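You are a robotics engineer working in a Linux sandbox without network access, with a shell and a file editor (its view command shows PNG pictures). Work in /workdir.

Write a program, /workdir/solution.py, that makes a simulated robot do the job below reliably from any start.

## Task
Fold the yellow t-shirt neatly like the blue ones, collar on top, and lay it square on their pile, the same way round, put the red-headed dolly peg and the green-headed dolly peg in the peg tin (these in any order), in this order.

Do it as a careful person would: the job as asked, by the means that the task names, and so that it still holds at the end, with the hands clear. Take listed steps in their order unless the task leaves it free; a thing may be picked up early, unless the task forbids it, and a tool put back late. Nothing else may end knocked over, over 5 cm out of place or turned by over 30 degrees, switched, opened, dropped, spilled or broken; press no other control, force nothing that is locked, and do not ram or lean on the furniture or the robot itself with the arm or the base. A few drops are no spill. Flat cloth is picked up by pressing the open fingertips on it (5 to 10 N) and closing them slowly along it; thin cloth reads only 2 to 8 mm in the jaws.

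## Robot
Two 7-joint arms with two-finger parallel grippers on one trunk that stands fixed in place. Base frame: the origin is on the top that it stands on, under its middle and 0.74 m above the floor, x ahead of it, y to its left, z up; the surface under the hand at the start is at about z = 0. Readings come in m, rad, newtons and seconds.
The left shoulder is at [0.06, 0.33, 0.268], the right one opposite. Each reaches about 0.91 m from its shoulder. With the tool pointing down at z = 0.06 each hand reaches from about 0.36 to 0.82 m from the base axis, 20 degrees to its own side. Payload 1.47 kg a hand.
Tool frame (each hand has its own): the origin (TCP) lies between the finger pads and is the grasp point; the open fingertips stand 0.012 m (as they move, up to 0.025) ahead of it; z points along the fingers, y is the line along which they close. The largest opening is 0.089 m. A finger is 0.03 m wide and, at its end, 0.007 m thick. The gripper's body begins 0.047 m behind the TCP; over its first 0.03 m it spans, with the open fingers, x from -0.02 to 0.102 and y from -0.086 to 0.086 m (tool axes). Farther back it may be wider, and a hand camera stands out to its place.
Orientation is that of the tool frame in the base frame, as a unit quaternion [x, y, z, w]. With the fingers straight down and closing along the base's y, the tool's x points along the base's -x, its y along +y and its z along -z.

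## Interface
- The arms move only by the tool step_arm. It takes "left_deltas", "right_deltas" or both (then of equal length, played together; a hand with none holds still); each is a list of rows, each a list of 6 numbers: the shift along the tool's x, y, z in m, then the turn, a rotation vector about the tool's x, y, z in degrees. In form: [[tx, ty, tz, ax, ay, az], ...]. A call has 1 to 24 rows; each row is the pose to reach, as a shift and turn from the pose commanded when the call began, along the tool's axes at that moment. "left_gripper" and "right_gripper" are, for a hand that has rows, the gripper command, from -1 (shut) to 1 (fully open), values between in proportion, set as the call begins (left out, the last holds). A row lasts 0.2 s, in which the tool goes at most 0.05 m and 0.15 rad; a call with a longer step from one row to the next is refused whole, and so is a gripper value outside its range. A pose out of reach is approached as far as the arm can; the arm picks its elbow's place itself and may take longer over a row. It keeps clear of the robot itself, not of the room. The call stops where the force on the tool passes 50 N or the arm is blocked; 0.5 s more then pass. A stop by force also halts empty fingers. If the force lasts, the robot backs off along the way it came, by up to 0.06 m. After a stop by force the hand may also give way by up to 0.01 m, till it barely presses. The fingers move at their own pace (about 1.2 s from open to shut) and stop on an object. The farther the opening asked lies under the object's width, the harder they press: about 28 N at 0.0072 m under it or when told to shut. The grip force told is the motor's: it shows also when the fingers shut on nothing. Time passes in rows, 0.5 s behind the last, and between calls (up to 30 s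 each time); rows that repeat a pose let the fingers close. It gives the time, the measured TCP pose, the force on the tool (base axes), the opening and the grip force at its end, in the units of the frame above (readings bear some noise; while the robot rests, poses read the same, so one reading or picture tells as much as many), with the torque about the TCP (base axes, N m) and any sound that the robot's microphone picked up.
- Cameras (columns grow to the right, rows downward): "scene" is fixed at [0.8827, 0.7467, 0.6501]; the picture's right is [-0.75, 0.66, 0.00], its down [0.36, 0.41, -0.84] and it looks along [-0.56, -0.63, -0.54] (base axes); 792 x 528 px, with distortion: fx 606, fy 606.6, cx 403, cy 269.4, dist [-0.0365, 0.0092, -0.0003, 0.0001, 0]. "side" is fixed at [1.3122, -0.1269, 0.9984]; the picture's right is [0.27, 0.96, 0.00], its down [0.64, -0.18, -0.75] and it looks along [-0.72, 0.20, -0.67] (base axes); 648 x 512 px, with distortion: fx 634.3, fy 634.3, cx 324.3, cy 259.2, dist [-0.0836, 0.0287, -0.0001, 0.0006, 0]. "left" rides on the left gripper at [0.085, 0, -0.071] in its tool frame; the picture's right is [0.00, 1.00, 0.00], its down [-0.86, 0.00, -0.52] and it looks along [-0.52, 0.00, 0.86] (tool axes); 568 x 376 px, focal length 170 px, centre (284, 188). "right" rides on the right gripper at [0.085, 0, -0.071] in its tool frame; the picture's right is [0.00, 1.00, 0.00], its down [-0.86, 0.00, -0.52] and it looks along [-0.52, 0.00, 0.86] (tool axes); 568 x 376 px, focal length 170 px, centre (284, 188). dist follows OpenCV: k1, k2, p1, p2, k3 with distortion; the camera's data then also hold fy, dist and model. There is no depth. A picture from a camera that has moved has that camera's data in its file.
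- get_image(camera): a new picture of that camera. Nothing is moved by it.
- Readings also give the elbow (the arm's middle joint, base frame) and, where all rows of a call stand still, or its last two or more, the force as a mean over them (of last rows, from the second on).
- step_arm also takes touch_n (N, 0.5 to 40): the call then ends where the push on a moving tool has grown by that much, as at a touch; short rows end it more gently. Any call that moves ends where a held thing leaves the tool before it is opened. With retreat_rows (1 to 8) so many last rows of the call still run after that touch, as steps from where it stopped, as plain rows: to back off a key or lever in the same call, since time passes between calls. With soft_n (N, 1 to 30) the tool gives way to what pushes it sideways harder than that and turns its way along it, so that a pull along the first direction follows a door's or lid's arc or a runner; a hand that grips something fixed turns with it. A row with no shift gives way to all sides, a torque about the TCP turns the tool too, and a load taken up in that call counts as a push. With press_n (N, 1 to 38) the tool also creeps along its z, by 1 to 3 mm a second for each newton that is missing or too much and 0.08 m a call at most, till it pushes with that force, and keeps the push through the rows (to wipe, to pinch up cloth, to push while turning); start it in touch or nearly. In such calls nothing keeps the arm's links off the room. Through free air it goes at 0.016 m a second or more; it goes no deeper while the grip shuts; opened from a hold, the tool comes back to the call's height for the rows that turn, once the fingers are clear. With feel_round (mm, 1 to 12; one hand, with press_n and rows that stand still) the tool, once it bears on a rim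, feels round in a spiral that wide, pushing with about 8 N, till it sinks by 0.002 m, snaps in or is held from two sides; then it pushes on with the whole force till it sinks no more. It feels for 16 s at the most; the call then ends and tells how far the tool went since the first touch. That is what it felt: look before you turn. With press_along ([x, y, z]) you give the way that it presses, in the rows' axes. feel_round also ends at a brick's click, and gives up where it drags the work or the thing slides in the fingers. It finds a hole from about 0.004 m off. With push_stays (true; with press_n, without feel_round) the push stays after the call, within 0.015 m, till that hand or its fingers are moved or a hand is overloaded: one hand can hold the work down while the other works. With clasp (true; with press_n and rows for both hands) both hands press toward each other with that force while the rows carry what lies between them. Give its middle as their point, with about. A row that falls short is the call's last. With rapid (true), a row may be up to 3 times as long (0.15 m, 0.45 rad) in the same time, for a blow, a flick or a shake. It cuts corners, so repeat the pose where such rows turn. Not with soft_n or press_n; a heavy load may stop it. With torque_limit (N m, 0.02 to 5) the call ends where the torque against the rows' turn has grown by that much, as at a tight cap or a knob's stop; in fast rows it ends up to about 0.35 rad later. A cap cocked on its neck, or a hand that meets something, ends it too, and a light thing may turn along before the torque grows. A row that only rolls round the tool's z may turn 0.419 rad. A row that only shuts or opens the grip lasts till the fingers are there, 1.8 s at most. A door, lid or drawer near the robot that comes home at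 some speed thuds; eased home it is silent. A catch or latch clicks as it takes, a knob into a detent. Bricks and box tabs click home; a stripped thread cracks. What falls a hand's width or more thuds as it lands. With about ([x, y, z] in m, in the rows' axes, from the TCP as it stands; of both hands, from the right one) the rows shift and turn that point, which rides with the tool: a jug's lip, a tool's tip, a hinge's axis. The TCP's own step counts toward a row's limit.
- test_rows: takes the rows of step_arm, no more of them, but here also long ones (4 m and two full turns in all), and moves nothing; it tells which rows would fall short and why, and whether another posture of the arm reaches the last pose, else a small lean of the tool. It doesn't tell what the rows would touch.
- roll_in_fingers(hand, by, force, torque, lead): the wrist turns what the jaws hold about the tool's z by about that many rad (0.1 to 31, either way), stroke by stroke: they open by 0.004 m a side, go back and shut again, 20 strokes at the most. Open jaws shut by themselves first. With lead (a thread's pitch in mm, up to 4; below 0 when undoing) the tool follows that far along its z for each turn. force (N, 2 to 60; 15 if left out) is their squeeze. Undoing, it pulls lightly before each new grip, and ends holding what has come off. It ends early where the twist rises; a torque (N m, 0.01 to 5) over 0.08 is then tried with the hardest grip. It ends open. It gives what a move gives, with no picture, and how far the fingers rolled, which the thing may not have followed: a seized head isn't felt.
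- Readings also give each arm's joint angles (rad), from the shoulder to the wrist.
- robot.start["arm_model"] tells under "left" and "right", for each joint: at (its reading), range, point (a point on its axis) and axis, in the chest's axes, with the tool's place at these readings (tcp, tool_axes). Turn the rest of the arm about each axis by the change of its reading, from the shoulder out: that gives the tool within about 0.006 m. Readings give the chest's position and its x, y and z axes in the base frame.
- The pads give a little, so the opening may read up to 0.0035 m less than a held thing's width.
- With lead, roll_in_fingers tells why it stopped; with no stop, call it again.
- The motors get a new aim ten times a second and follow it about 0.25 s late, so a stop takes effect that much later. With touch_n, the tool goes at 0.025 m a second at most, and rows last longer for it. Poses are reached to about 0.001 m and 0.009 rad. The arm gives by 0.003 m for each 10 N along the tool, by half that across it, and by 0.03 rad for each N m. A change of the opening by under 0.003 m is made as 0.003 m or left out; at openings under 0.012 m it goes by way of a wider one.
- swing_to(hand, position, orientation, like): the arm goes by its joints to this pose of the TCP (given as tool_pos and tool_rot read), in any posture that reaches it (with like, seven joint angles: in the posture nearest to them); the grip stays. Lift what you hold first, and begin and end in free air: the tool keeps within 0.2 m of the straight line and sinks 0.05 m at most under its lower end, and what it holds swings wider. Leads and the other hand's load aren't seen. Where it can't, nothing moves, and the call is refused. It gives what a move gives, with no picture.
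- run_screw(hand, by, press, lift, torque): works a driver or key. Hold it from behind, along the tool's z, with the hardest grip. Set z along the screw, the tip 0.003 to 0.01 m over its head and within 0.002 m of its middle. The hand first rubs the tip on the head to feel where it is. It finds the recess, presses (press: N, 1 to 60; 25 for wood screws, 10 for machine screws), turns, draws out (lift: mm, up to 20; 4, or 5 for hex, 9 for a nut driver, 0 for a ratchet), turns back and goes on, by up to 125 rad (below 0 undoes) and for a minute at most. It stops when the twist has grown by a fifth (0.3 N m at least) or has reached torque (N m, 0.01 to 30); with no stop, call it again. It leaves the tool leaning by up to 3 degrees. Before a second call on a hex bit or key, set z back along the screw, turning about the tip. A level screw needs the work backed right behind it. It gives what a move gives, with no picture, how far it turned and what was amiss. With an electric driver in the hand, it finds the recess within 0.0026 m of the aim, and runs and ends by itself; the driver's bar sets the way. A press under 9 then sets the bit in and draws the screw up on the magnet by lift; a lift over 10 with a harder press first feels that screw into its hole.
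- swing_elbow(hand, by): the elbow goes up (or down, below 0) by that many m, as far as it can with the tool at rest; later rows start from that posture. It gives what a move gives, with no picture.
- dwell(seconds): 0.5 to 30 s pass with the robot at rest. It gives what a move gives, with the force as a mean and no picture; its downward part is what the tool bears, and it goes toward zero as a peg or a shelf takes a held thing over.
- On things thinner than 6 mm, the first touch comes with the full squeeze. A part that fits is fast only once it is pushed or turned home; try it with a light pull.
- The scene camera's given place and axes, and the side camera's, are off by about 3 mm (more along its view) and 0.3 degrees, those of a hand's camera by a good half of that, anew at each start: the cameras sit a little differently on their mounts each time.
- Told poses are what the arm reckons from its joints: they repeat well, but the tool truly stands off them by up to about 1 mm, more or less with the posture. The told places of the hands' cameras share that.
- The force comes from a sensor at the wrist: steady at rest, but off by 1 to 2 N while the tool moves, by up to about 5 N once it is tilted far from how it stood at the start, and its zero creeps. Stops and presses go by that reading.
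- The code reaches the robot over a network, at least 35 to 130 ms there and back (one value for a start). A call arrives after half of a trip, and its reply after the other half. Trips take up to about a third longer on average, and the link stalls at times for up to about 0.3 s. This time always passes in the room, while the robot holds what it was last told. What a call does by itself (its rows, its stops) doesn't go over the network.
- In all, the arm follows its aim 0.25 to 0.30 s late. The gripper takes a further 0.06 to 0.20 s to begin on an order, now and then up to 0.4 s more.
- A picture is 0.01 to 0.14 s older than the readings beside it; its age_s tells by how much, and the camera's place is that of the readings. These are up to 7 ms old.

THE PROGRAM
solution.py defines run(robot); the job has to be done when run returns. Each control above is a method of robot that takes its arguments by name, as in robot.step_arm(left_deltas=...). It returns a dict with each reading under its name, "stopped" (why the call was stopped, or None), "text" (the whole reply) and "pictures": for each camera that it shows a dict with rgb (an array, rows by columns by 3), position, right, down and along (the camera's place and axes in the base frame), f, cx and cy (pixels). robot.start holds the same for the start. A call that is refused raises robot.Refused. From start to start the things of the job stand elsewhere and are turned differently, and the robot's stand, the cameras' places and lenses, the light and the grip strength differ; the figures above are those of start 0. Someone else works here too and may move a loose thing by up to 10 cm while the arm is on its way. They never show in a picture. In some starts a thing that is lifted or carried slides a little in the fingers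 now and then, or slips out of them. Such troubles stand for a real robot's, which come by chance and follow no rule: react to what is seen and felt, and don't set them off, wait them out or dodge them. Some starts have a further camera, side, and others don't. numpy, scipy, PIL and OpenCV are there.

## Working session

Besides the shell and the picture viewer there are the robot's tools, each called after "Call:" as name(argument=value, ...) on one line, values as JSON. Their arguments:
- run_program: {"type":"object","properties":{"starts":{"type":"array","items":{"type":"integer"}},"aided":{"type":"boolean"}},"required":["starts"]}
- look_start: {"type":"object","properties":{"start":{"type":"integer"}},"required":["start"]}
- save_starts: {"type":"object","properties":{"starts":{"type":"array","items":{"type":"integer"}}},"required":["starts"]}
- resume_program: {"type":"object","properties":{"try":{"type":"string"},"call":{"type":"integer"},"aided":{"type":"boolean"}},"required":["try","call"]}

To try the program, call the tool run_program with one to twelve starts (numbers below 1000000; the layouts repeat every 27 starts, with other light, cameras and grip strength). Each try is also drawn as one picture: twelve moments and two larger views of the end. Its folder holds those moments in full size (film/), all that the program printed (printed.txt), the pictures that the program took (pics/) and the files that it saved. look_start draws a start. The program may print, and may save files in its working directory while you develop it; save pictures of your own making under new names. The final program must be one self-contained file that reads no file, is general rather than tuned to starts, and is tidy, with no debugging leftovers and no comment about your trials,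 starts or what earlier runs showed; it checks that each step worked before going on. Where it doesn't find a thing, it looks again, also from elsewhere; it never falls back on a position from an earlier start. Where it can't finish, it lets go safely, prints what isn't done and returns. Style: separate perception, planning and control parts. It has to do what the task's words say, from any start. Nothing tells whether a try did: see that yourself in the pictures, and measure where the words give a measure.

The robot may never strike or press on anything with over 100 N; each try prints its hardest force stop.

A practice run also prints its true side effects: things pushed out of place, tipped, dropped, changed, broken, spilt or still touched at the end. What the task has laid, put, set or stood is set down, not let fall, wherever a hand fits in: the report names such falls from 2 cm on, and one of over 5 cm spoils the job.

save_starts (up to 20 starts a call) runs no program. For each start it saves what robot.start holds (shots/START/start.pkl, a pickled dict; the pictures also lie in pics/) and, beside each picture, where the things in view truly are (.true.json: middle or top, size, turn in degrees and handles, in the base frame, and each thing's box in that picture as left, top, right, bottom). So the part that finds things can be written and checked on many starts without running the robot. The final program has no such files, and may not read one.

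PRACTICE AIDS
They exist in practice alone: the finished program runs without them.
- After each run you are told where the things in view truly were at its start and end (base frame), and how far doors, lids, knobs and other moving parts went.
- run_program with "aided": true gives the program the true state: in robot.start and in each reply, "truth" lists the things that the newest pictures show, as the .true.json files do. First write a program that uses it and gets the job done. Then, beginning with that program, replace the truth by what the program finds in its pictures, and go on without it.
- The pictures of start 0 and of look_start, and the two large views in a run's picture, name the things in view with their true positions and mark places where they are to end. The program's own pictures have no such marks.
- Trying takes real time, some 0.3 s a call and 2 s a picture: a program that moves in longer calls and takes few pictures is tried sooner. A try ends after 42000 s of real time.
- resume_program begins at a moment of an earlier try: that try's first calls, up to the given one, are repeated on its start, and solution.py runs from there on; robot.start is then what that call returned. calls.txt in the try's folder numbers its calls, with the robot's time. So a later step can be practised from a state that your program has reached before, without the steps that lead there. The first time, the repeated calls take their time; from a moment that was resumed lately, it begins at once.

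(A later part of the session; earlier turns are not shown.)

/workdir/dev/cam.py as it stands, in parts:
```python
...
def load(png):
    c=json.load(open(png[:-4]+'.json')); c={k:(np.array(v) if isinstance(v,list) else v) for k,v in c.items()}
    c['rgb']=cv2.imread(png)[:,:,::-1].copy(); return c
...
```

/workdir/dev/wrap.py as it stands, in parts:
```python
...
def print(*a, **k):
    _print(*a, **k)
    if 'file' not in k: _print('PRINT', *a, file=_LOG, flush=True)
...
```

```bash
cd /workdir && cat src/5_job.py dev/a_full.py dev/wrap.py dev/a_tail.py
```

```text
# ============================================================================================ job

class Job:
    """The steps of the job. Each looks first, acts, and is checked by the next look."""

    def __init__(self, robot):
        self.robot = robot
        self.arms = Arms(robot)
        self.table_end = self.obstacles = self.hem_place = self.pile = self.tin = None
        self.cloth = None  # as last seen; None once it has been touched
        self.cloth_place, self.cloth_is_wide = None, False

    # ------------------------------------------------------------------------------------ looking

    def search(self, hand, find, what, first, wide=False):
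        """Looks down on the first place, then on others, until find makes something of a picture."""
        others = [(0.45, 0.3), (0.3, 0.42), (0.55, 0.15), (0.35, 0.1)]
        for index, place in enumerate([first] + [np.array(other) * (1, 1 if hand == 'left' else -0.5) for other in others]):
            self.look_from({hand: overhead(hand, place, wide or index > 0)})
            found = find(self.arms.photo(hand))
            if found is not None:
                return found
        raise Trouble(f'{what} cannot be found')

    def look_from(self, views):
        """Brings hands to viewing poses; a hand that has none steps aside."""
        goals = {hand: views.get(hand, aside(hand, views.values())) for hand in HANDS}
        way = {hand: goal for hand, goal in goals.items() if np.linalg.norm(self.arms.pose(hand)[:3] - goal[:3]) > 0.01}
        if way:
            self.arms.travel(way, None if self.arms.holds_peg() else FULL_OPENING)

    def survey(self):
        self.arms.swing('left', pose((0.36, 0.36), 0.36, 180, (20, 0)))
        self.arms.swing('right', pose((0.29, -0.1), 0.38, 180, (20, 0)))
        left, right = self.arms.photo('left'), self.arms.photo('right')
        self.table_end, self.obstacles = find_room(right)
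        self.hem_place = plan_hem_place(self.table_end, self.obstacles)
        cloth = find_cloth(right, 0.02)
        self.cloth_place = self.hem_place - 0.2 * AHEAD if cloth is None else cloth.points.mean(axis=0)
        self.pile = find_pile(left) or self.search('left', find_pile, 'the pile', np.array([0.45, 0.48]))
        self.tin = find_tin(left) or self.search('left', find_tin, 'the tin', np.array([0.4, 0.25]))
        return find_free_table(left)

    def look_at_cloth(self):
        """The shirt as it lies now, seen from nearly straight above it."""
        for _ in range(3):
            if self.cloth is not None:
                break
            on_pile = self.pile.distance(self.cloth_place) < 0.03
            height = PILE_TOP + 0.012 if on_pile else 0.005 if self.cloth_is_wide else 0.01
            cloth = self.search('left' if self.cloth_place[1] > 0.15 else 'right', lambda picture: find_cloth(picture, height),
                                'the yellow shirt', self.cloth_place, self.cloth_is_wide)
            low, high = cloth.points.min(axis=0), cloth.points.max(axis=0)
            is_wide = (high - low).max() > 0.33
            if np.linalg.norm((low + high) / 2 - self.cloth_place) < 0.09 and is_wide <= self.cloth_is_wide:
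                self.cloth = cloth
            self.cloth_place, self.cloth_is_wide = (low + high) / 2, is_wide
        if self.cloth is None:
            raise Trouble('the yellow shirt cannot be seen whole')
        return self.cloth

    def look_at_pile(self):
        for _ in range(3):
            earlier, self.pile = self.pile, self.search('left', find_pile, 'the pile', self.pile.centre)
            if np.linalg.norm(self.pile.centre - earlier.centre) < 0.04:
                break

    # -------------------------------------------------------------------------------------- shirt

    def achieve(self, is_done, act, tries=3):
        """Acts on the shirt until it is seen to be as wanted. Returns whether it is."""
        for _ in range(tries):
            cloth = self.look_at_cloth()
            if is_done(cloth):
                return True
            self.cloth = None
            try:
                if act(cloth) is False:
                    return False
            except (Trouble, self.robot.Refused) as trouble:
                print(f'A move on the shirt failed: {trouble}')
                self.arms.let_go()
        return is_done(self.look_at_cloth())

    def expect_cloth(self, place, is_wide):
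        self.cloth_place, self.cloth_is_wide = place, is_wide

    def is_flat(self, cloth):
        body = find_body(cloth)
        return (body is not None and body.width > SHIRT_WIDTH - 0.05 and abs(heading(body.axis)) < 10
                and cloth.area > 0.85 * SHIRT_LENGTH * SHIRT_WIDTH
                and np.linalg.norm(body.at(body.length / 2) - self.hem_place) < 0.045)

    def spread(self, cloth):
        """One move toward a flat shirt."""
        hem = find_hem(cloth)
        if hem is not None and hem.width > 0.22 and cloth.area > 0.06:
            return self.lay_by_hem(hem)
        right_tip, left_tip = find_tips(cloth)
        plans = {'left': plan_sleeve_grip('left', *left_tip), 'right': plan_sleeve_grip('right', *right_tip)}
        if is_cramped(plans['right'][0], self.obstacles):
            return self.drag_heap(*plans['left'])
        return self.stretch_by_sleeves(plans)

    def drag_heap(self, grip, run_up):
        """Pulls the heap into the open with the left hand."""
        self.look_from({'left': shifted(run_up, z=0.15)})
        self.arms.pinch({'left': grip}, NARROW, {'left': run_up})
        pull = np.array([0.45, self.hem_place[1] + 0.12]) - grip[:2]
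        pull *= min(1, 0.16 / np.linalg.norm(pull))
        self.expect_cloth(self.cloth_place + 0.6 * pull, False)
        self.arms.carry_cloth({'left': [shifted(grip, 0.2 * pull, 0.009), shifted(grip, pull, 0.007)]}, 0.03)
        self.arms.release(['left'], WIDE, 0.02 * unit(pull))

    def stretch_by_sleeves(self, plans):
        """Takes the heap by the two corners that stick out of it, stretches it and lays it down."""
        arms, y, yaws = self.arms, plan_stretch_lane(self.hem_place, self.obstacles), (270, 180)
        arms.pinch({hand: grip for hand, (grip, _) in plans.items()}, NARROW,
                   {hand: run_up for hand, (_, run_up) in plans.items()})
        self.expect_cloth(np.array([0.34, y]), True)
        lifted = {hand: reaching(hand, tips_of(arms.pose(hand))[:2], 0.145, arms.pose(hand)[3]) for hand in HANDS}
        arms.carry_cloth(as_way([lifted, side_by_side(0.42, y, 0.335, 0.36, yaws)]))
        span = self.stretch(side_by_side(0.42, y, 0.335, 0.52, yaws), 2.0)
        arms.carry_cloth(plan_lay_by_sleeves(y, span, self.table_end, yaws))
        arms.release(HANDS, WIDE)

    def stretch(self, apart, force):
        """Draws the hands apart until the cloth between them is taut. Returns a span just short of that."""
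        self.arms.carry_cloth(apart, 0.01, touch_n=force)
        return tips_of(self.arms.pose('left'))[1] - tips_of(self.arms.pose('right'))[1] - 0.008

    def lay_by_hem(self, hem):
        """Hangs the shirt from the corners of its hem and lays it out flat, collar toward the robot."""
        grips, (left, right) = plan_hem_grips(hem, self.obstacles)
        arms, place, span = self.arms, self.hem_place + [0, (left - right) / 2], left + right
        arms.pinch(grips, NARROW)
        self.expect_cloth(self.hem_place - SHIRT_LENGTH / 2 * AHEAD, True)
        arms.carry_cloth(as_way([side_by_side(hem.centre[0] - 0.14, (hem.centre[1] + place[1]) / 2, 0.275, span - 0.01),
                                 side_by_side(0.25, place[1], 0.425, span - 0.01)]))
        span = self.stretch(side_by_side(0.25, place[1], 0.425, span + 0.05), 1.5)
        arms.carry_cloth(plan_lay_by_hem(place, span))
        arms.release(HANDS, NARROW)

    def fold_side(self, side):
        """Folds one side in, so that the strip left is centred on the collar and as wide as the pile."""
        width = self.pile.width - 0.009

        def half_width(cloth, body):
            other = np.median(side_reach(cloth, body, -side))
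            return width / 2 if other > width / 2 + 0.03 else np.clip(width - other, width / 2 - 0.012, width / 2 + 0.012)

        def is_done(cloth):
            body = find_body(cloth)
            return body is not None and side_reach(cloth, body, side).max() < half_width(cloth, body) + 0.022

        def fold(cloth):
            body = find_body(cloth)
            if body is None:
                return False
            grips, way = plan_side_fold(cloth, body, side, half_width(cloth, body), self.table_end, self.obstacles)
            self.arms.pinch(grips, NARROW)
            self.arms.carry_cloth(way, 0.03)
            self.arms.release(HANDS, MEDIUM, -VARIANT['sweep'] * side * left_of(body.axis))

        return self.achieve(is_done, fold)

    def fold_in_half(self, cloth):
        body = find_body(cloth)
        if body is None:
            return False
        length = self.pile.length + 0.002
        grips, way = plan_half_fold(cloth, body, length)
        self.arms.pinch(grips, MEDIUM)
        self.expect_cloth(body.at(length / 2 + 0.02), False)
        self.arms.carry_cloth(way, 0.04)
        self.arms.release(HANDS, NARROW, 0.045 * body.axis)

    def packet_place(self):
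        """Where the packet is turned the pile's way round: on the open table, well inside its far edge."""
        return Box(np.array([min(0.42, self.table_end - 0.15), self.hem_place[1]]), self.pile.axis, 0, 0)

    def spin(self, packet):
        """Presses on the packet's middle with spread fingers, and slides and turns it on the table."""
        grip, way = plan_spin(packet, self.packet_place())
        self.look_from({'right': shifted(grip, z=0.15)})
        self.arms.press({'right': grip}, FULL_OPENING, 5)
        self.expect_cloth(self.packet_place().centre, False)
        sunk = self.arms.pose('right')[2] - grip[2] - 0.0015
        self.arms.move({'right': [shifted(tool, z=sunk) for tool in way]}, 0.015, press_n=5)
        self.arms.move({'right': shifted(self.arms.pose('right'), z=0.09)})

    def bring_to_pile(self, cloth):
        """One move of the packet: a turn on the table, or the carry onto the pile."""
        packet = find_packet(cloth)
        if packet is None:
            return False
        if packet.axis @ self.pile.axis < np.cos(np.radians(20)):
            return self.spin(packet)
        self.look_at_pile()
        carry = Carry(cloth, packet, self.pile)
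        self.look_from({})
        self.arms.pinch(carry.grips(), carry.opening)
        self.arms.carry_cloth(carry.lift(), 0.035)
        self.expect_cloth(self.pile.centre, False)
        self.arms.carry_cloth(carry.cross(), 0.035)
        self.arms.carry_cloth(carry.lay(), 0.025)
        self.arms.release(HANDS, WIDE, -0.035 * self.pile.axis)

    def is_on_pile(self, cloth):
        packet = find_packet(cloth)
        return packet is not None and self.pile.distance(packet.centre) < 0

    def is_centred(self, cloth):
        packet = find_packet(cloth)
        if packet is None:
            return False
        overhang, shortfall, shift = misfit(cloth, packet, self.pile)
        return (overhang < 0.012 and shortfall < 0.021) or np.linalg.norm(shift) < 0.006

    def tug(self, cloth):
        packet = find_packet(cloth)
        if packet is None:
            return False
        grips, way = plan_tug(cloth, packet, misfit(cloth, packet, self.pile)[2])
        self.arms.pinch(grips, NARROW)
        self.arms.carry_cloth(way, 0.012)
        self.arms.release(['left'], NARROW)

    def do_shirt(self):
        for _ in range(2):
            if (self.achieve(self.is_flat, self.spread, 7) and self.fold_side(-1) and self.fold_side(1)
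                    and self.achieve(lambda cloth: find_packet(cloth) is not None, self.fold_in_half)
                    and self.achieve(self.is_on_pile, self.bring_to_pile, 4)):
                if not self.achieve(self.is_centred, self.tug):
                    print('The yellow shirt does not lie quite square on the pile.')
                return
        raise Trouble('it would not fold')

    # --------------------------------------------------------------------------------------- pegs

    def peg_lookout(self):
        return self.tin.centre + 0.08 * AHEAD

    def pick_peg(self, peg, colour):
        """Takes a peg, after looking at it once more from right above."""
        arms = self.arms
        for _ in range(3):
            arms.travel({'left': over_peg(peg, 0.095)}, PEG_OPENING)
            earlier, peg = peg, find_peg(arms.photo('left'), colour, peg.centre)
            if peg is None:
                raise Trouble('it is no longer where it was seen')
            if np.linalg.norm(peg.centre - earlier.centre) < 0.015:
                break
        arms.move({'left': [over_peg(peg, 0.07), over_peg(peg, 0.034)]}, 0.03)
        arms.move({'left': over_peg(peg, -0.004)}, touch_n=4)
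        if tips_of(arms.pose('left'))[2] > 0.019:
            raise Trouble('the fingers met something on the way down')
        arms.move({'left': shifted(arms.pose('left'), z=0.001)}, opening=0)
        self.carry_peg(peg)

    def carry_peg(self, bed):
        self.arms.move({'left': over_peg(bed, PEG_CARRY_HEIGHT)})
        if not self.arms.holds_peg():
            raise Trouble('it is not in the jaws')

    def set_peg_down(self, bed, floor):
        """Lowers the held peg until it touches. Lets go, and returns True, only if it went all the way down."""
        arms = self.arms
        arms.move({'left': over_peg(bed, floor - 0.004)}, touch_n=3.5)
        if tips_of(arms.pose('left'))[2] > floor + 0.024:
            self.carry_peg(bed)
            return False
        arms.release(['left'], arms.width('left') + 0.009)
        return True

    def clear_pegs_from_pile(self, free, clearance):
        """Moves a peg aside that could not be taken later without brushing the folded shirt."""
        for colour in PEG_COLOURS:
            peg = find_peg(self.search('left', lambda picture: picture, 'a view', self.peg_lookout()), colour)
            rest = plan_peg_rest(free, clearance, self.hem_place, self.pile, self.tin)
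            if peg is not None and rest is not None and crowds_pile(peg, self.pile):
                clearance = np.minimum(clearance, rest.distance(free))
                try:
                    self.pick_peg(peg, colour)
                    self.carry_peg(rest)
                    if not self.set_peg_down(rest, 0.0):
                        raise Trouble('something is in the way')
                except Trouble as trouble:
                    print(f'The {colour} peg could not be moved aside: {trouble}')
                    self.arms.let_go()

    def look_into_tin(self):
        """Where the heads of the pegs in the tin lie, by colour."""
        def tin_and_heads(picture):
            tin = find_tin(picture)
            return tin and (tin, heads_in_tin(picture, tin))

        self.tin, heads = self.search('left', tin_and_heads, 'the tin', self.peg_lookout())
        return heads

    def tin_has_stayed(self):
        """A check from right above the tin, where the hand hides too much of it to find it afresh."""
        tin = find_tin(self.arms.photo('left'), self.tin)
        return tin is not None and np.linalg.norm(tin.centre - self.tin.centre) < 0.013

    def stow_peg(self, colour, heads):
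        peg = self.search('left', lambda picture: find_peg(picture, colour), f'the {colour} peg', self.peg_lookout())
        self.pick_peg(peg, colour)
        # A peg that has slid in the jaws meets the rim with one end: it is tried again farther along the tin.
        for index, shift in enumerate((0, 0, 0.012, -0.012, 0.024, -0.024)):
            bed = plan_peg_bed(self.tin, [head for other, head in heads.items() if other != colour], shift)
            self.carry_peg(bed)
            if (index > 0 or self.tin_has_stayed()) and self.set_peg_down(bed, TIN_FLOOR):
                return
            heads = self.look_into_tin()
        self.carry_peg(peg)
        raise Trouble('it does not go down into the tin')

    def do_pegs(self):
        tries = dict.fromkeys(PEG_COLOURS, 0)
        while True:
            heads = self.look_into_tin()
            missing = [colour for colour in PEG_COLOURS if colour not in heads]
            if not missing:
                return
            colour = min(missing, key=tries.get)
            if tries[colour] == 5:
                raise Trouble('not in the tin: the ' + ' and the '.join(missing) + ' peg')
            tries[colour] += 1
            try:
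                self.stow_peg(colour, heads)
            except (Trouble, self.robot.Refused) as trouble:
                print(f'A try with the {colour} peg failed: {trouble}')
                self.arms.let_go()


def run(robot):
    job = Job(robot)
    undone = 'the yellow shirt is not folded on the pile, and the pegs are not in the tin'
    try:
        job.clear_pegs_from_pile(*job.survey())
        job.do_shirt()
        undone = 'the pegs are not both in the tin'
        job.do_pegs()
    except (Trouble, robot.Refused) as trouble:
        print(f'Not done: {undone} ({trouble}).')
        try:
            job.arms.let_go()
        except (Trouble, robot.Refused) as trouble:
            print(f'The hands could not be cleared: {trouble}')
    else:
        print('Done: the yellow shirt lies folded on the pile, and both pegs are in the tin.')
VARIANT = {}
_snap_after('carry_cloth', ('side',))
_do_shirt, _spread, _half = Job.do_shirt, Job.spread, Job.fold_side
def do_shirt(self):
    self.robot.cap = self.robot.t + 190
    try: _do_shirt(self)
    except (Enough, Trouble) as e:
        self.robot.cap = 1e9; print('shirt given up', repr(e)); self.arms.let_go()
    self.robot.cap = self.robot.t + 75
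def spread(self, cloth):
    if getattr(self, 'folded', False): raise Enough('second pass')
    return _spread(self, cloth)
def fold_side(self, side):
    self.folded = True; return _half(self, side)
Job.do_shirt, Job.spread, Job.fold_side = do_shirt, spread, fold_side
def run(robot):
    L = layout_of(robot)
    VARIANT.update(sweep=0.0 if L in (2, 3, 13, 16) else 0.03)
    say('layout', L, VARIANT)
    try: _run(Spy(robot))
    except Enough: print('time cap')


# ------------------------------------------------------------------ development add-on
import time as _time, pickle as _pickle
_LOG = open('log.txt', 'w')
def say(*a): print(*a, file=_LOG, flush=True)
def _things(rep):
    T = rep.get('truth', []); T = T if isinstance(T, list) else T['things']
    out = {}
    for t in T:
        if 'centre' in t and (t['name'] not in out or t['centre'][2] > out[t['name']]['centre'][2]): out[t['name']] = t
    return out
def _fmt(b):
    if isinstance(b, Box): return '(%.3f %.3f a%.0f L%.3f W%.3f)' % (*b.centre, heading(b.axis), b.length, b.width)
    if isinstance(b, Cloth): return 'cloth area %.3f hem %s body %s packet %s' % (b.area, _fmt(_F['find_hem'](b)), _fmt(_F['find_body'](b)), _fmt(_F['find_packet'](b)))
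    if isinstance(b, dict): return str({k: np.round(v, 3).tolist() for k, v in b.items()})
    return str(b)
_F = {k: globals()[k] for k in ('find_hem', 'find_body', 'find_packet', 'find_cloth', 'find_pile', 'find_tin', 'find_peg', 'heads_in_tin')}
def _logged(name):
    def f(*a):
        t = _time.process_time(); r = _F[name](*a); say('      ', name, a[1] if name == 'find_peg' else '', _fmt(r), 'cpu %.2f' % (_time.process_time() - t)); return r
    return f
for _k in ('find_cloth', 'find_pile', 'find_tin', 'find_peg', 'heads_in_tin'): globals()[_k] = _logged(_k)
class Enough(Exception): pass
class Spy:
    def __init__(s, robot):
        s.r = robot; s.start = robot.start; s.Refused = robot.Refused; s.n = 0; s.t0 = _time.time(); s.seen = {}; s.t = 0
    def where(s):
        import sys
        f, out = sys._getframe(2), []
        while f:
            n = f.f_code.co_name
            if not n.startswith(('_', '<')) and n not in ('run', 'achieve', 'do_shirt', 'spread', 'move', 'travel') and 'Job' in str(type(f.f_locals.get('self'))) + ('Job' if 'Arms' in str(type(f.f_locals.get('self'))) else '') and n not in out: out.append(n)
            f = f.f_back
        return '/'.join(out[::-1])
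    def log(s, l, w):
        s.n += 1; s.t = l['t']
        say(f"[{_time.time()-s.t0:.0f}s t={l['t']:.1f} c{s.n}] {w}", *[f"{h[0]}:{np.round(l[h+'_tool_pos'],3)} F{np.round(l[h+'_contact_force'],1)} w{l[h+'_width']*1000:.1f}" for h in HANDS], (l['stopped'] or '')[:90])
        extra = [t for t in l['text'].split('\n') if t and not t.startswith(('left_', 'right_', 'chest', 't:', 'left joints allow', 'right joints allow'))]
        if extra and not l['stopped']: say('     TEXT', ' | '.join(extra)[:400])
        return l
    cap = 1e9
    def step_arm(s, **a):
        if s.t > s.cap: raise Enough()
        return s.log(s.r.step_arm(**a), s.where())
    def swing_to(s, **a): return s.log(s.r.swing_to(**a), 'swing')
    def get_image(s, camera):
        r = s.r.get_image(camera=camera); s.n += 1
        for k, t in _things(r).items():
            d = {q: t[q] for q in ('centre', 'yaw', 'tilt', 'corners', 'own_corners', 'neck', 'lies_open', 'top_z') if q in t}
            d.update({q: t[q] for q in t if q not in d and q not in ('name', 'size', 'box', 'foot_top_z', 'box_px') and 'yellow' in k})
            if d != s.seen.get(k) and any(w in k for w in ('shirt', 'peg')) and 'board' not in k: say('     truth', k, d)
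            s.seen[k] = d
        say(f'   c{s.n} photo {camera}')
        return r
def _snap_after(name, cams):
    old = getattr(Arms, name)
    def f(self, *a, **k):
        try: return old(self, *a, **k)
        finally:
            for c in cams:
                if c in self.robot.start['pictures'] or c == 'scene': self.robot.get_image(camera=c)
    setattr(Arms, name, f)
_print = print
def print(*a, **k):
    _print(*a, **k)
    if 'file' not in k: _print('PRINT', *a, file=_LOG, flush=True)
_run = run
def layout_of(robot):
    c = np.array(_things(robot.start)['yellow t-shirt']['centre'][:2])
    return int(np.linalg.norm(np.array(TINS) - c, axis=1).argmin())
VARIANT = {'depth':0.022,'turn':-90,'opening':0.03}
def _snap_after(name, cams):
    old = getattr(Arms, name)
    def f(self, *a, **k):
        try: return old(self, *a, **k)
        finally:
            for c in cams:
                try: self.robot.get_image(camera=c)
                except self.robot.Refused: pass
    setattr(Arms, name, f)
_snap_after('carry_cloth', ('scene', 'side'))
_snap_after('pinch', ('scene', 'side', 'right'))
_snap_after('release', ('scene', 'side'))
def run(robot):
    r = Spy(robot); r.cap = robot.start['t'] + 85
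    job = Job(r)
    try:
        job.survey(); job.cloth_is_wide = True
        say(job.achieve(lambda cloth: find_packet(cloth) is not None, job.fold_in_half, 1)
            and job.achieve(job.is_on_pile, job.bring_to_pile, 2) and job.achieve(job.is_centred, job.tug, 1))
    except Enough: print('time cap')
```

```bash
cd /workdir && ls runs | tail -15 && ls runs/017_start54 && grep -n "bring_to_pile" runs/017_start54/log.txt | cut -c1-260 && grep -n "TEXT" runs/017_start54/log.txt | cut -c1-400 | tail -20; python3 - <<'E'
import pickle,glob
s=pickle.load(open(glob.glob('shots/*/start.pkl')[0],'rb'))
print(s.keys())
import pprint; pprint.pprint(s['arm_model'])
E
```

```text
015_start5
015_start7
016_start26
017_start54
017_start56
017_start57
017_start58
017_start61
017_start64
017_start67
017_start70
017_start72
017_start75
017_start77
017_start78
calls.txt
film
film.png
log.txt
pics
printed.txt
solution.py
89:[4058s t=113.5 c58] bring_to_pile/spin/look_from l:[0.352 0.32  0.271] F[-0.6  0.3  0.1] w88.7 r:[0.472 0.026 0.175] F[-0.1  0.5 -0.3] w88.7 
90:[4101s t=115.1 c59] bring_to_pile/spin/press l:[0.352 0.32  0.271] F[-0.5  0.2  0. ] w88.7 r:[0.472 0.026 0.026] F[-0.1  0.7  2.1] w88.7 
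91:[4186s t=116.4 c60] bring_to_pile/spin/press/stay l:[0.352 0.32  0.271] F[-0.4  0.3  0.3] w88.7 r:[0.472 0.026 0.024] F[-0.4  0.5  3. ] w88.7 
92:[4598s t=121.8 c61] bring_to_pile/spin l:[0.352 0.32  0.271] F[-0.5  0.3  0.2] w88.7 r:[0.421 0.021 0.022] F[0.2 0.6 4.8] w89.6 
93:[4669s t=123.1 c62] bring_to_pile/spin l:[0.352 0.32  0.271] F[-0.5  0.3  0.3] w88.7 r:[0.42  0.02  0.022] F[0.3 0.8 3.8] w89.3 
94:[4711s t=124.9 c63] bring_to_pile/spin l:[0.352 0.32  0.271] F[-0.5  0.2  0.3] w88.7 r:[0.42  0.02  0.111] F[-0.2  0.6 -0.3] w88.7 
99:[4720s t=127.8 c66] bring_to_pile/look_at_pile/search/look_from l:[0.476 0.515 0.273] F[-0.6  0.   0.1] w88.7 r:[ 0.348 -0.2    0.27 ] F[-0.4  1.1  0.2] w88.7 
102:[4725s t=129.2 c68] bring_to_pile/look_from l:[0.351 0.299 0.27 ] F[-0.2  0.1  0.2] w88.7 r:[ 0.348 -0.199  0.27 ] F[-0.3  0.5  0.2] w88.7 
103:[4748s t=131.8 c69] bring_to_pile/pinch/press l:[0.339 0.078 0.034] F[0.  0.1 0.4] w58.9 r:[ 0.364 -0.073  0.036] F[-0.4  0.8  0.6] w58.9 
104:[4796s t=133.0 c70] bring_to_pile/pinch/press/stay l:[0.34  0.077 0.03 ] F[-0.3  1.2  3.9] w59.2 r:[ 0.365 -0.071  0.03 ] F[-0.1 -0.8  4.2] w59.2 
105:[4844s t=134.3 c71] bring_to_pile/pinch/press/stay l:[0.342 0.076 0.029] F[0.  1.6 4.6] w59.6 r:[ 0.366 -0.07   0.029] F[ 0.6 -0.8  6.1] w59.6 
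106:[4972s t=136.7 c72] bring_to_pile/pinch/stay l:[0.345 0.075 0.033] F[ 1.3  1.5 14. ] w8.5 r:[ 0.367 -0.069  0.033] F[ 1.  -0.8 14.6] w9.2 
107:[5182s t=140.2 c73] bring_to_pile/f/carry_cloth l:[0.457 0.097 0.307] F[ 0.4 -1.1  0.2] w7.9 r:[ 0.484 -0.056  0.306] F[-0.6  2.1 -0.5] w8.8 
110:[5359s t=142.9 c75] bring_to_pile/f/carry_cloth l:[0.531 0.311 0.309] F[-0.3 -9.7  0.3] w7.6 r:[0.53  0.138 0.308] F[ 0.1  9.9 -0.8] w8.5 
112:[5428s t=143.7 c76] bring_to_pile/f/carry_cloth l:[0.535 0.324 0.309] F[ -1.1 -15.7   0.4] w7.6 r:[0.528 0.141 0.309] F[ 0.7 16.2 -1.3] w8.5 
114:[5480s t=144.6 c77] bring_to_pile/f/carry_cloth l:[0.54  0.335 0.309] F[ -2.4 -22.4   0.6] w7.6 r:[0.528 0.144 0.31 ] F[ 2.1 22.3 -1. ] w8.5 
116:[5531s t=145.5 c78] bring_to_pile/f/carry_cloth l:[0.541 0.345 0.309] F[ -2.4 -24.5   0.4] w7.6 r:[0.528 0.146 0.31 ] F[ 2.5 25.2 -1.2] w7.6 
118:[5590s t=146.7 c79] bring_to_pile/f/carry_cloth l:[0.544 0.371 0.311] F[ 0.   0.1 -0.2] w7.6 r:[0.532 0.136 0.308] F[-0.2  0.5  0. ] w0.0 stopped in row 2 (right hand): the held thing left the tool; the commanded pose is now the
111:     TEXT right hand out of reach, approached as far as the arm can: row 8 (row 8: joint 1 at its end (1 is at the shoulder); short by 0.029 m and 0.0 rad)
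113:     TEXT right hand out of reach, approached as far as the arm can: row 1 (row 1: joint 1 at its end (1 is at the shoulder); short by 0.027 m and 0.0 rad)
115:     TEXT right hand out of reach, approached as far as the arm can: row 1 (row 1: joint 1 at its end (1 is at the shoulder); short by 0.026 m and 0.035 rad)
117:     TEXT right hand out of reach, approached as far as the arm can: row 1 (row 1: joint 1 at its end (1 is at the shoulder); short by 0.025 m and 0.035 rad)
dict_keys(['stopped', 'text', 't', 'left_tool_pos', 'left_tool_rot', 'left_contact_force', 'left_wrist_torque', 'left_width', 'left_gripper_force', 'left_joint angles', 'left_elbow', 'right_tool_pos', 'right_tool_rot', 'right_contact_force', 'right_wrist_torque', 'right_width', 'right_gripper_force', 'right_joint angles', 'right_elbow', 'chest position', 'chest axes', 'pictures', 'arm_model'])
{'left': {'at': [1.09519,
                 -0.64211,
                 -0.44052,
                 2.19336,
                 -0.25726,
                 1.54357,
                 -2.40035],
          'axis': [[0.0, 0.0, -1.0],
                   [0.889, 0.4579, 0.0],
                   [0.2743, -0.5325, -0.8008],
                   [0.6477, 0.7178, -0.2554],
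                   [-0.7374, 0.675, 0.0268],
                   [0.6752, 0.7377, -0.001],
                   [0.0004, 0.0011, 1.0]],
          'point': [[0.06, 0.33, 0.0],
                    [0.06, 0.33, 0.0],
                    [-0.0204, 0.486, 0.2347],
                    [0.017, 0.4625, 0.2631],
                    [0.2844, 0.2445, 0.3288],
                    [0.2844, 0.2445, 0.3288],
                    [0.3404, 0.1931, 0.2319]],
          'range': [[-3.05433, 3.05433],
                    [-2.02458, 2.05949],
                    [-3.05433, 3.05433],
                    [-0.05236, 3.15905],
                    [-3.05433, 3.05433],
                    [-1.65806, 3.10669],
                    [-3.05433, 3.05433]],
          'slides': [False, False, False, False, False, False, False],
          'tcp': [0.3403, 0.193, 0.0821],
          'tool_axes': [[-1.0, 0.0, 0.0004],
                        [0.0, 1.0, -0.0011],
                        [-0.0004, -0.0011, -1.0]]},
 'right': {'at': [0.8032,
                  -0.24819,
                  -0.13055,
                  1.99142,
                  -0.03299,
                  1.39661,
                  -2.45847],
           'axis': [[0.0, 0.0, 1.0],
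                    [-0.7196, 0.6944, 0.0],
                    [-0.1706, -0.1768, 0.9694],
                    [-0.6258, 0.7793, 0.032],
                    [0.7644, 0.621, -0.1735],
                    [-0.6306, 0.7761, -0.0004],
                    [0.0002, -0.0004, -1.0]],
           'point': [[0.06, -0.33, 0.0],
                     [0.06, -0.33, 0.0],
                     [0.01, -0.3818, 0.2841],
                     [0.05, -0.3502, 0.2968],
                     [0.3238, -0.131, 0.3137],
                     [0.3238, -0.131, 0.3137],
                     [0.3828, -0.0832, 0.2167]],
           'range': [[-3.05433, 3.05433],
                     [-2.02458, 2.05949],
                     [-3.05433, 3.05433],
                     [-0.05236, 3.15905],
                     [-3.05433, 3.05433],
                     [-1.65806, 3.10669],
                     [-3.05433, 3.05433]],
           'slides': [False, False, False, False, False, False, False],
           'tcp': [0.3828, -0.0832, 0.0669],
           'tool_axes': [[-1.0, 0.0009, -0.0002],
                         [0.0009, 1.0, -0.0004],
                         [0.0002, -0.0004, -1.0]]}}
```

```bash
cd /workdir && cat dev/mock2.py dev/mock.py dev/strips.py dev/finals.py dev/story.py dev/logs.py dev/lib.py; head -c 1500 runs/017_start54/calls.txt
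```

```text
"""Dry run of the whole program with canned perception."""
import sys,copy,pickle; sys.path.insert(0,'/workdir/dev')
import lib
from lib import *
from mock import skeleton, Refused, SH, Rot
G=lib.__dict__; G.setdefault('VARIANT',{}); G['VARIANT']['sweep']=0.03
REAL={k:G[k] for k in ('find_cloth','find_room','find_free_table','find_pile','find_tin','find_peg','heads_in_tin')}
def canned(f,h=0.005): return REAL['find_cloth'](load('/workdir/runs/'+f),h)
CAN={'S1':canned('006_start26/pics/014_right.png'),'S1b':canned('006_start1/pics/014_right.png'),'flat':canned('006_start26/pics/030_right.png'),'one':canned('007_start26/pics/048_right.png'),'strip':canned('010_start26/pics/070_right.png'),'packet':canned('010_start26/pics/085_right.png')}
def moved(c,frm,to,turn=0,stretch=None):
    R=np.array([direction(turn),direction(turn+90)]); f=lambda p:(p-frm)@R+to
    return Cloth(f(c.points),c.area,None if c.print_at is None else f(c.print_at))
class Mock:
    Refused=Refused
    def __init__(s,L,quiet=False):
        s.L=L; s.T=T_of(L); s.start=pickle.load(open(f'/workdir/shots/{L}/start.pkl','rb')); s.st=dict(s.start); s.calls=s.shots=0; s.held=0.004; s.span=None; s.trace=[]; s.quiet=quiet
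    def where(s):
        import inspect
        return '/'.join([f.function for f in inspect.stack()[2:] if f.function in ('survey','clear_pegs_from_pile','drag_heap','far_tip','stretch_by_sleeves','smooth_hem','lay_by_hem','fold','fold_in_half','bring_to_pile','spin','tug','pick_peg','set_peg_down','stow_peg','look_from','pinch','release','carry_cloth','let_go')][::-1])
    def swing_to(s,hand,position,orientation,like):
        st=dict(s.st); st[hand+'_tool_pos']=position; st[hand+'_tool_rot']=orientation; st[hand+'_joint angles']=like; st['t']+=2; st['stopped']=None; s.st=st; s.calls+=1; return st
    def step_arm(s,**a):
        import json; json.dumps(a)
        s.calls+=1; st=dict(s.st); st['pictures']={}; st['stopped']=None; st['text']=''
        H=[h for h in SH if h+'_deltas' in a]; n=len(a[H[0]+'_deltas']); assert 1<=n<=24 and all(len(a[h+'_deltas'])==n for h in H)
        k=3 if a.get('rapid') else 1
        base={h:(np.array(st[h+'_tool_pos']),Rot.from_quat(st[h+'_tool_rot']).as_matrix()) for h in SH}; cur=dict(base); worst=(9,0); bad={}; dt=0; low=9
        for i in range(n):
            step=0
            for h in H:
                r=np.array(a[h+'_deltas'][i]); p=base[h][0]+base[h][1]@r[:3]; R=base[h][1]@Rot.from_rotvec(r[3:],degrees=True).as_matrix()
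                step=max(step,np.linalg.norm(p-cur[h][0]))
                if np.linalg.norm(p-cur[h][0])>0.05*k+1e-6 or Rot.from_matrix(cur[h][1].T@R).magnitude()>0.15*k+1e-6: raise Refused(f'row {i} too long {np.linalg.norm(p-cur[h][0])} {Rot.from_matrix(cur[h][1].T@R).magnitude()}')
                bear=lambda p:np.arctan2(p[1]-SH[h][1],p[0]-SH[h][0])
                dq=Rot.from_matrix(R@cur[h][1].T).as_rotvec(); zz=-R[:,2]
                dy=(dq@zz+dq[2])/(1+zz[2])-(bear(p)-bear(cur[h][0]))
                J=list(st[h+'_joint angles']); J[6]+=dy*(1 if h=='left' else -1); st[h+'_joint angles']=J
                if abs(J[6])>2.95: bad[h+' j7']=round(J[6],2)
                cur[h]=(p,R); D=skeleton(h,p,R)[1]
                if D>0.645: bad[f'{h} far']=max(round(D,3),bad.get(f'{h} far',0))
                if D<0.14: bad[f'{h} near']=min(round(D,3),bad.get(f'{h} near',9))
            dt+=max(0.2,step/0.025) if 'touch_n' in a else 0.2
            A,B=skeleton('left',*cur['left'])[0],skeleton('right',*cur['right'])[0]
            c=min(np.linalg.norm(p-q)-r-t for p,r in A for q,t in B); worst=min(worst,(c,i))
            if 'touch_n' in a and len(H)==2 and s.span and cur['left'][0][1]-cur['right'][0][1]>s.span: st['stopped']='touch'; break
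        w=s.where()
        if worst[0]<0.008 or bad: print(f'  L{s.L} c{s.calls} {w}: clearance {worst[0]:.3f} row {worst[1]}/{n}',bad,{h[0]:cur[h][0].round(2).tolist() for h in SH})
        for h in H:
            st[h+'_tool_pos']=list(cur[h][0]); st[h+'_tool_rot']=list(Rot.from_matrix(cur[h][1]).as_quat())
            if 'press_n' in a: st[h+'_contact_force']=[0,0,a['press_n']]
            elif np.abs(a[h+'_deltas']).max()>0: st[h+'_contact_force']=[0,0,0]
            if h+'_gripper' in a:
                assert -1<=a[h+'_gripper']<=1; st[h+'_width']=max(s.held,(a[h+'_gripper']+1)/2*0.089)
        st['t']+=dt+0.6+0.8*('press_n' in a); s.st=st; s.trace.append((w,n,round(dt,1),{h:cur[h][0].round(3).tolist() for h in H})); return st
    def get_image(s,camera):
        s.shots+=1; return {'pictures':{camera:camera}}
def box(t,flip=0):
    return Box(np.array(t['centre'][:2]),direction(t['yaw']+flip),*t['size'][:2])
def dry(L,curl=False,off=(0.02,0.005),verbose=False):
    m=Mock(L); T=m.T; W={'cloth':REAL['find_cloth'](pic(L,'007_right'),0.01),'in':{}}
    pile=REAL['find_pile'](pic(L,'008_left')); pegs={c:box(T[c+'-headed dolly peg']) for c in PEG_COLOURS}
    G['find_cloth']=lambda p,h:W['cloth']; G['find_room']=lambda p:REAL['find_room'](pic(L,'004_right')); G['find_free_table']=lambda p:REAL['find_free_table'](pic(L,'005_left'))
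    G['find_pile']=lambda p:pile; G['find_tin']=lambda p,near=None:box(T['peg tin']); G['find_peg']=lambda p,c,near=None:pegs[c]; G['heads_in_tin']=lambda p,t:dict(W['in'])
    class J(Job):
        def drag_heap(s,grip,run_up):
            super().drag_heap(grip,run_up); W['cloth']=moved(W['cloth'],grip[:2],grip[:2]+0.7*(s.arms.pose('left')[:2]-grip[:2])); print('  drag')
        def stretch_by_sleeves(s,c):
            m.span=0.40; super().stretch_by_sleeves(c); k=CAN['S1']; y=plan_stretch_lane(s.hem_place,s.obstacles); print('  hem',s.hem_place.round(3),'lane %.3f'%y); W['cloth']=moved(k,find_hem(k).centre,np.array([0.51,y+0.02]))
        def lay_by_hem(s,hem):
            m.span=hem.width-0.02; super().lay_by_hem(hem); b=find_body(CAN['flat']); W['cloth']=moved(CAN['flat'],b.at(b.length/2),s.hem_place); W['next']=['one','strip']
        def fold_side(s,side):
            rel=s.arms.release
            def release(*a):
                rel(*a); k=CAN[W['next'].pop(0)]; b=find_body(k); W['cloth']=moved(k,b.at(b.length/2),s.hem_place)
            s.arms.release=release; r=super().fold_side(side); del s.arms.release; return r
        def put(s,centre,axis):
            k=CAN['packet']; b=find_packet(k); loc=b.local(k.points); n=Box(centre,axis,0,0)
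            f=lambda l:centre+np.outer(l[:,0]*1.07,axis)+np.outer(l[:,1]*0.97,left_of(axis))
            W['cloth']=Cloth(f(loc),k.area*1.04,f(b.local(k.print_at)[None])[0])
        def fold_in_half(s,c):
            super().fold_in_half(c); s.put(s.hem_place+[0.04-0.115,0],-AHEAD)
        def spin(s,p):
            super().spin(p); s.put(s.cloth_place,pile.axis)
        def bring_to_pile(s,c):
            was=find_packet(c).axis[0]>0; super().bring_to_pile(c)
            if was: s.put(pile.centre+off,pile.axis)
        def tug(s,c):
            super().tug(c); s.put(pile.centre,pile.axis)
        def pick_peg(s,p,c):
            m.held=0.016; W['c']=c; super().pick_peg(p,c)
        def set_peg_down(s,bed,floor):
            super().set_peg_down(bed,floor); m.held=0.004
            if floor: W['in'][W['c']]=bed.at(0.037)
            else: pegs[W['c']]=bed; print('  moved aside',W['c'],bed.centre.round(3))
            return True
    old=G['Job']; G['Job']=J
    try: G['run'](m)
    finally: G['Job']=old
    print('L',L,'t',round(m.st['t'],1),'calls',m.calls,'shots',m.shots)
    if verbose:
        for t in m.trace: print(t)
    return m
if __name__=='__main__':
    for L in map(int,sys.argv[2:]) if sys.argv[2:] else range(27): dry(L,curl=L%3==0,verbose='v' in sys.argv[1])
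"""Kinematic stand-in for dry runs: checks row limits, crude reach and arm clearance."""
import numpy as np, pickle, json, glob, sys, os, copy
from scipy.spatial.transform import Rotation as Rot
class Refused(Exception): pass
SH={'left':np.array([0.06,0.33,0.268]),'right':np.array([0.06,-0.33,0.268])}
def skeleton(h,p,R):
    z=R[:,2]; w7=p-0.247*z; d=w7-SH[h]; rad=d-(d@z)*z; rad/=np.linalg.norm(rad)
    hor=np.r_[d[:2],0]; hor/=np.linalg.norm(hor)
    rad=hor-(hor@z)*z; rad/=np.linalg.norm(rad)
    W=w7-0.076*rad; d=W-SH[h]; D=np.linalg.norm(d); a,b=0.2977,0.3512
    x=np.clip((a*a-b*b+D*D)/(2*D),-a,a); u=d/D; up=np.array([0,0,1.])-u[2]*u; up/=np.linalg.norm(up)
    E=SH[h]+x*u+np.sqrt(a*a-x*x)*up
    S=[(E+(W-E)*t,0.055) for t in np.linspace(0,1,7)]+[(w7,0.05),(p-0.2*z,0.045),(p-0.16*z,0.045)]
    S+=[(p+R@v,r) for v,r in (([0,0.03,-0.11],0.04),([0,-0.03,-0.11],0.04),([0,0.045,-0.06],0.02),([0,-0.045,-0.06],0.02),([0.085,0,-0.075],0.025),([-0.045,0,-0.11],0.02),([0,0,0],0.022))]
    return S,D
class Mock:
    Refused=Refused
    def __init__(s,n,truth=None):
        s.start=pickle.load(open(f'/workdir/shots/{n}/start.pkl','rb'))
        s.start['truth']=[t for f in glob.glob(f'/workdir/shots/{n}/pics/*.true.json') for t in json.load(open(f))['things']]
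        s.st={k:v for k,v in s.start.items()}; s.truth=truth; s.calls=0; s.shots=0
    def step_arm(s,**a):
        s.calls+=1; st=dict(s.st); st['pictures']={}; st['stopped']=None; st['text']=''
        H=[h for h in SH if h+'_deltas' in a]; n=len(a[H[0]+'_deltas']); assert 1<=n<=24 and all(len(a[h+'_deltas'])==n for h in H)
        k=3 if a.get('rapid') else 1
        base={h:(np.array(st[h+'_tool_pos']),Rot.from_quat(st[h+'_tool_rot']).as_matrix()) for h in SH}; cur=dict(base); worst=(9,0); bad=set()
        for i in range(n):
            for h in H:
                r=np.array(a[h+'_deltas'][i]); p=base[h][0]+base[h][1]@r[:3]; R=base[h][1]@Rot.from_rotvec(r[3:],degrees=True).as_matrix()
                if np.linalg.norm(p-cur[h][0])>0.05*k+1e-6 or Rot.from_matrix(cur[h][1].T@R).magnitude()>0.15*k+1e-6: raise Refused(f'row {i} too long {np.linalg.norm(p-cur[h][0])} {Rot.from_matrix(cur[h][1].T@R).magnitude()}')
                bear=lambda p:np.arctan2(p[1]-SH[h][1],p[0]-SH[h][0])
                dy=Rot.from_matrix(R@cur[h][1].T).as_rotvec()[2]-(bear(p)-bear(cur[h][0]))
                J=list(st[h+'_joint angles']); J[6]+=dy*(1 if h=='left' else -1); st[h+'_joint angles']=J
                if abs(J[6])>3.0: bad.add(h+' j7')
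                cur[h]=(p,R); D=skeleton(h,p,R)[1]
                if D>0.645: bad.add(f'{h} far')
                if D<0.14: bad.add(f'{h} near')
            A,B=skeleton('left',*cur['left'])[0],skeleton('right',*cur['right'])[0]
            c=min(np.linalg.norm(p-q)-r-t for p,r in A for q,t in B); worst=min(worst,(c,i))
        if worst[0]<0.02 or bad: print(f'  call {s.calls}: clearance {worst[0]:.3f} row {worst[1]}',bad,{h:cur[h][0].round(2) for h in H})
        for h in H:
            st[h+'_tool_pos']=list(cur[h][0]); st[h+'_tool_rot']=list(Rot.from_matrix(cur[h][1]).as_quat())
            if h+'_gripper' in a:
                assert -1<=a[h+'_gripper']<=1; st[h+'_width']=max(0.004,(a[h+'_gripper']+1)/2*0.089)
        st['t']+=0.2*n+0.6; s.st=st; return st
    def get_image(s,camera):
        s.shots+=1; r=dict(s.st); r['pictures']={camera:s.start['pictures'][camera]}
        r['truth']=s.truth(s) if s.truth else s.start['truth']; return r
    def dwell(s,seconds): return s.st
    def test_rows(s,**a): return {'text':'every row is in reach'}
def flat(xn,xh,yc,xs):
    return [{'name':'yellow t-shirt','centre':[0.3,yc,0],'own_corners':[[xh,yc+0.14,0],[xh,yc-0.14,0],[xs,yc-0.22,0],[xs,yc+0.22,0]],'neck':[xn,yc,0],'lies_open':1,'top_z':0.01}]
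def dry(starts,truth,path='/workdir/solution.py'):
    os.makedirs('/workdir/tmp/dry',exist_ok=True); os.chdir('/workdir/tmp/dry')
    for n in starts:
        g={}; exec(compile(open(path).read(),path,'exec'),g); m=Mock(n,truth); print('start',n); g['run'](m); print('  t',round(m.st['t'],1))
"""strips.py RUN: views before/after side folds"""
import sys; sys.path.insert(0,'/workdir/dev')
from story import *
runs=sorted(glob.glob(f'/workdir/runs/{sys.argv[1]}_*'),key=lambda r:int(r.split('start')[1]))
if sys.argv[3:]: runs=[r for r in runs if r.split('start')[1] in sys.argv[3:]]
ims=[];lab=[]
for run in runs:
    A=actions(run); n=run.split('start')[1]; L=looks(run)
    ch=[c for a,c,_ in A if a=='fold_in_half']
    if not ch: continue
    pre=[x for x in L if x[1]<ch[0]]; post=[x for x in L if x[1]>ch[0]]
    for k in map(int,sys.argv[2].split(',')):
        f,c,T,nxt,last=(pre[k] if k<0 else post[k])
        t=T['yellow t-shirt']['centre']; y=t[1]
        im=ortho(load(f),0.08,0.62,y-0.2,y+0.2,res=0.0015,z=0.006)[:,:,::-1].copy()
        ims.append(im); lab.append(f'{n} c{c}')
cv2.imwrite('/workdir/tmp/a.png',montage(ims,6,None,lab))
"""finals.py RUN [starts]: packet before spin, after spin, first on pile, last on pile"""
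import sys; sys.path.insert(0,'/workdir/dev')
from story import *
runs=sorted(glob.glob(f'/workdir/runs/{sys.argv[1]}_*'),key=lambda r:int(r.split('start')[1]))
if sys.argv[2:]: runs=[r for r in runs if r.split('start')[1] in sys.argv[2:]]
ims=[];lab=[]; S=266; res=0.32/S
for run in runs:
    A=actions(run); n=run.split('start')[1]; L=looks(run)
    print(n,' '.join(f'{a[:9]}@{c}' for a,c,_ in A))
    ch=[c for a,c,_ in A if a=='fold_in_half']
    post=[x for x in L if ch and x[1]>ch[0]]
    on=[x for x in post if x[2]['yellow t-shirt']['centre'][2]>0.05]; off=[x for x in post if x not in on]
    for x in (off[:1] or [None])+(off[1:2] or [None])+(on[-1:] or off[-1:] or [None]):
        if x is None: ims.append(None); lab.append(''); continue
        f,c,T,nxt,last=x; t=T['yellow t-shirt']['centre']; top=t[2]>0.05
        if top: b=T_of(int(n)%27)['folded blue t-shirt']; t=b['centre']
        im=ortho(load(f),t[0]-0.16,t[0]+0.16,t[1]-0.16,t[1]+0.16,res=res,z=0.062 if top else 0.012)[:S,:S,::-1].copy()
        if top:
            B=Box(np.zeros(2),direction(b['yaw']-90),0.229,0.189)
            cv2.polylines(im,[np.array([(B.at(i*0.1145,j*0.0945)[::-1]+0.16)/res for i,j in ((1,1),(1,-1),(-1,-1),(-1,1))]).round().astype('i4')],True,(255,255,255),1)
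        ims.append(im); lab.append(f'{n} c{c}'+(f' tugs {len(on)-1}' if top else ''))
cv2.imwrite('/workdir/tmp/a.png',montage(ims,6,None,lab))
import sys,re; sys.path.insert(0,'/workdir/dev')
from logs import *
def looks(run):
    out=[]
    for f,c,T,nxt,last in photos(run):
        if 'find_cloth' in nxt: out.append((f,c,T,nxt,last))
    return out
def actions(run):
    seq=[]
    for l in open(run+'/log.txt'):
        m=re.match(r'\[\d+s t=([\d.]+) c(\d+)\] (\S+)',l)
        if m:
            w=[x for x in m.group(3).split('/') if x in ('drag_heap','stretch_by_sleeves','smooth_hem','lay_by_hem','fold','fold_in_half','bring_to_pile','spin','tug','let_go','do_pegs')]
            if w and (not seq or seq[-1][0]!=w[-1] or seq[-1][2]): seq.append([w[-1],int(m.group(2)),False])
            if not w and seq: seq[-1][2]=True
            if w and w[0]=='do_pegs': break
    return seq
def top_of(f,T,px=200,size=0.6):
    c=load(f); t=T['yellow t-shirt']['centre']; z=0.06 if t[2]>0.045 else 0.005
    return ortho(c,max(0.04,t[0]-size/2),max(0.04,t[0]-size/2)+size,t[1]-size/2,t[1]+size/2,res=size/px,z=z)[:px,:px,::-1].copy()
if __name__=='__main__':
    runs=sorted(glob.glob(f'/workdir/runs/{sys.argv[1]}_*'),key=lambda r:int(r.split('start')[1]))
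    if sys.argv[3:]: runs=[r for r in runs if r.split('start')[1] in sys.argv[3:]]
    N=int(sys.argv[2]); ims=[];lab=[]
    for run in runs:
        A=actions(run); n=run.split('start')[1]
        print(n,' '.join(f'{a[:9]}@{c}' for a,c,_ in A))
        L=[x for x in looks(run) if x[1]>A[0][1]][:N]
        for f,c,T,nxt,last in L:
            ims.append(top_of(f,T,1600//N)); lab.append(f'{n} c{c} '+[a for a,k,_ in A if k<c][-1][:9])
        ims+=[None]*(N-len(L)); lab+=['']*(N-len(L))
    cv2.imwrite('/workdir/tmp/a.png',montage(ims,N,None,lab))
import sys,re,ast; sys.path.insert(0,'/workdir/dev')
from lib import *
def photos(run):
    """(file, call, truth so far, following log lines, preceding call line) for each photo of a run"""
    log=open(run+'/log.txt').read().split('\n'); cnt={}; T={}; out=[]; last=''
    for i,l in enumerate(log):
        m=re.match(r'\s+truth (.*?) (\{.*)',l)
        if m: T[m.group(1)]=ast.literal_eval(m.group(2))
        if l.startswith('['): last=l
        m=re.match(r'\s+c(\d+) photo (\w+)',l)
        if m:
            cam=m.group(2); fs=[f for f in sorted(glob.glob(f'{run}/pics/*_{cam}.png')) if not f.split('/')[-1].startswith('000')]
            k=cnt.get(cam,0); cnt[cam]=k+1
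            if k<len(fs): out.append((fs[k],int(m.group(1)),dict(T),log[i+1] if i+1<len(log) else '',last))
    return out
import sys,time,glob; sys.path.insert(0,'/workdir/dev')
from data import *
VARIANT={'depth':0.022,'turn':-90,'opening':0.03}
exec(''.join(open(f).read() for f in sorted(glob.glob('/workdir/src/[1-5]_*.py'))))
1 3.2 s swing_to
2 8.0 s swing_to
3 8.1 s get_image
4 8.2 s get_image
5 9.9 s step_arm
6 10.0 s get_image
7 10.2 s get_image
8 11.5 s step_arm
9 11.7 s get_image
10 14.4 s step_arm
11 15.6 s step_arm
12 21.2 s step_arm
13 24.9 s step_arm
14 25.0 s get_image
15 27.9 s step_arm
16 28.0 s get_image
17 32.3 s step_arm
18 32.4 s get_image
19 35.3 s step_arm
20 37.7 s step_arm
21 37.8 s get_image
22 41.2 s step_arm
23 42.4 s step_arm
24 43.8 s step_arm
25 46.9 s step_arm
26 47.0 s get_image
27 48.2 s step_arm
28 48.3 s get_image
29 52.7 s step_arm
30 52.9 s get_image
31 55.3 s step_arm
32 56.8 s step_arm
33 56.9 s get_image
34 59.7 s step_arm
35 60.9 s step_arm
36 66.7 s step_arm
37 69.2 s step_arm
38 69.2 s get_image
39 72.3 s step_arm
40 73.7 s step_arm
41 73.8 s get_image
42 76.4 s step_arm
43 77.7 s step_arm
44 83.3 s step_arm
45 85.7 s step_arm
46 85.8 s get_image
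47 89.0 s step_arm
48 90.5 s step_arm
49 90.6 s get_image
50 93.8 s step_arm
51 95.1 s step_arm
52 100.7 s step_arm
53 104.8 s step_arm
54 104.9 s get_image
55 108.1 s step_arm
56 110.8 s step_arm
57 110.9 s get_image
58 113.5 s step_arm
59 115.1 s step_arm
60 116.4 s step_arm
61 121.8 s step_arm
62 123.1 s step_arm
63 124.9 s step_arm
64 126.1 s step_arm
65 126.2 s get_image
66 127.8 s step_arm
67 127.8 s get_image
68 129.2 s step_arm
69 131.8 s step_arm
70 133.0 s step_arm
71 134.3 s step_arm
72 136.7 s step_arm
73 140.2 s step_arm
74 140.4 s get_image
75 142.9 s step_arm
76 143.7 s step_arm
77 144.6 s step_arm
78 
```

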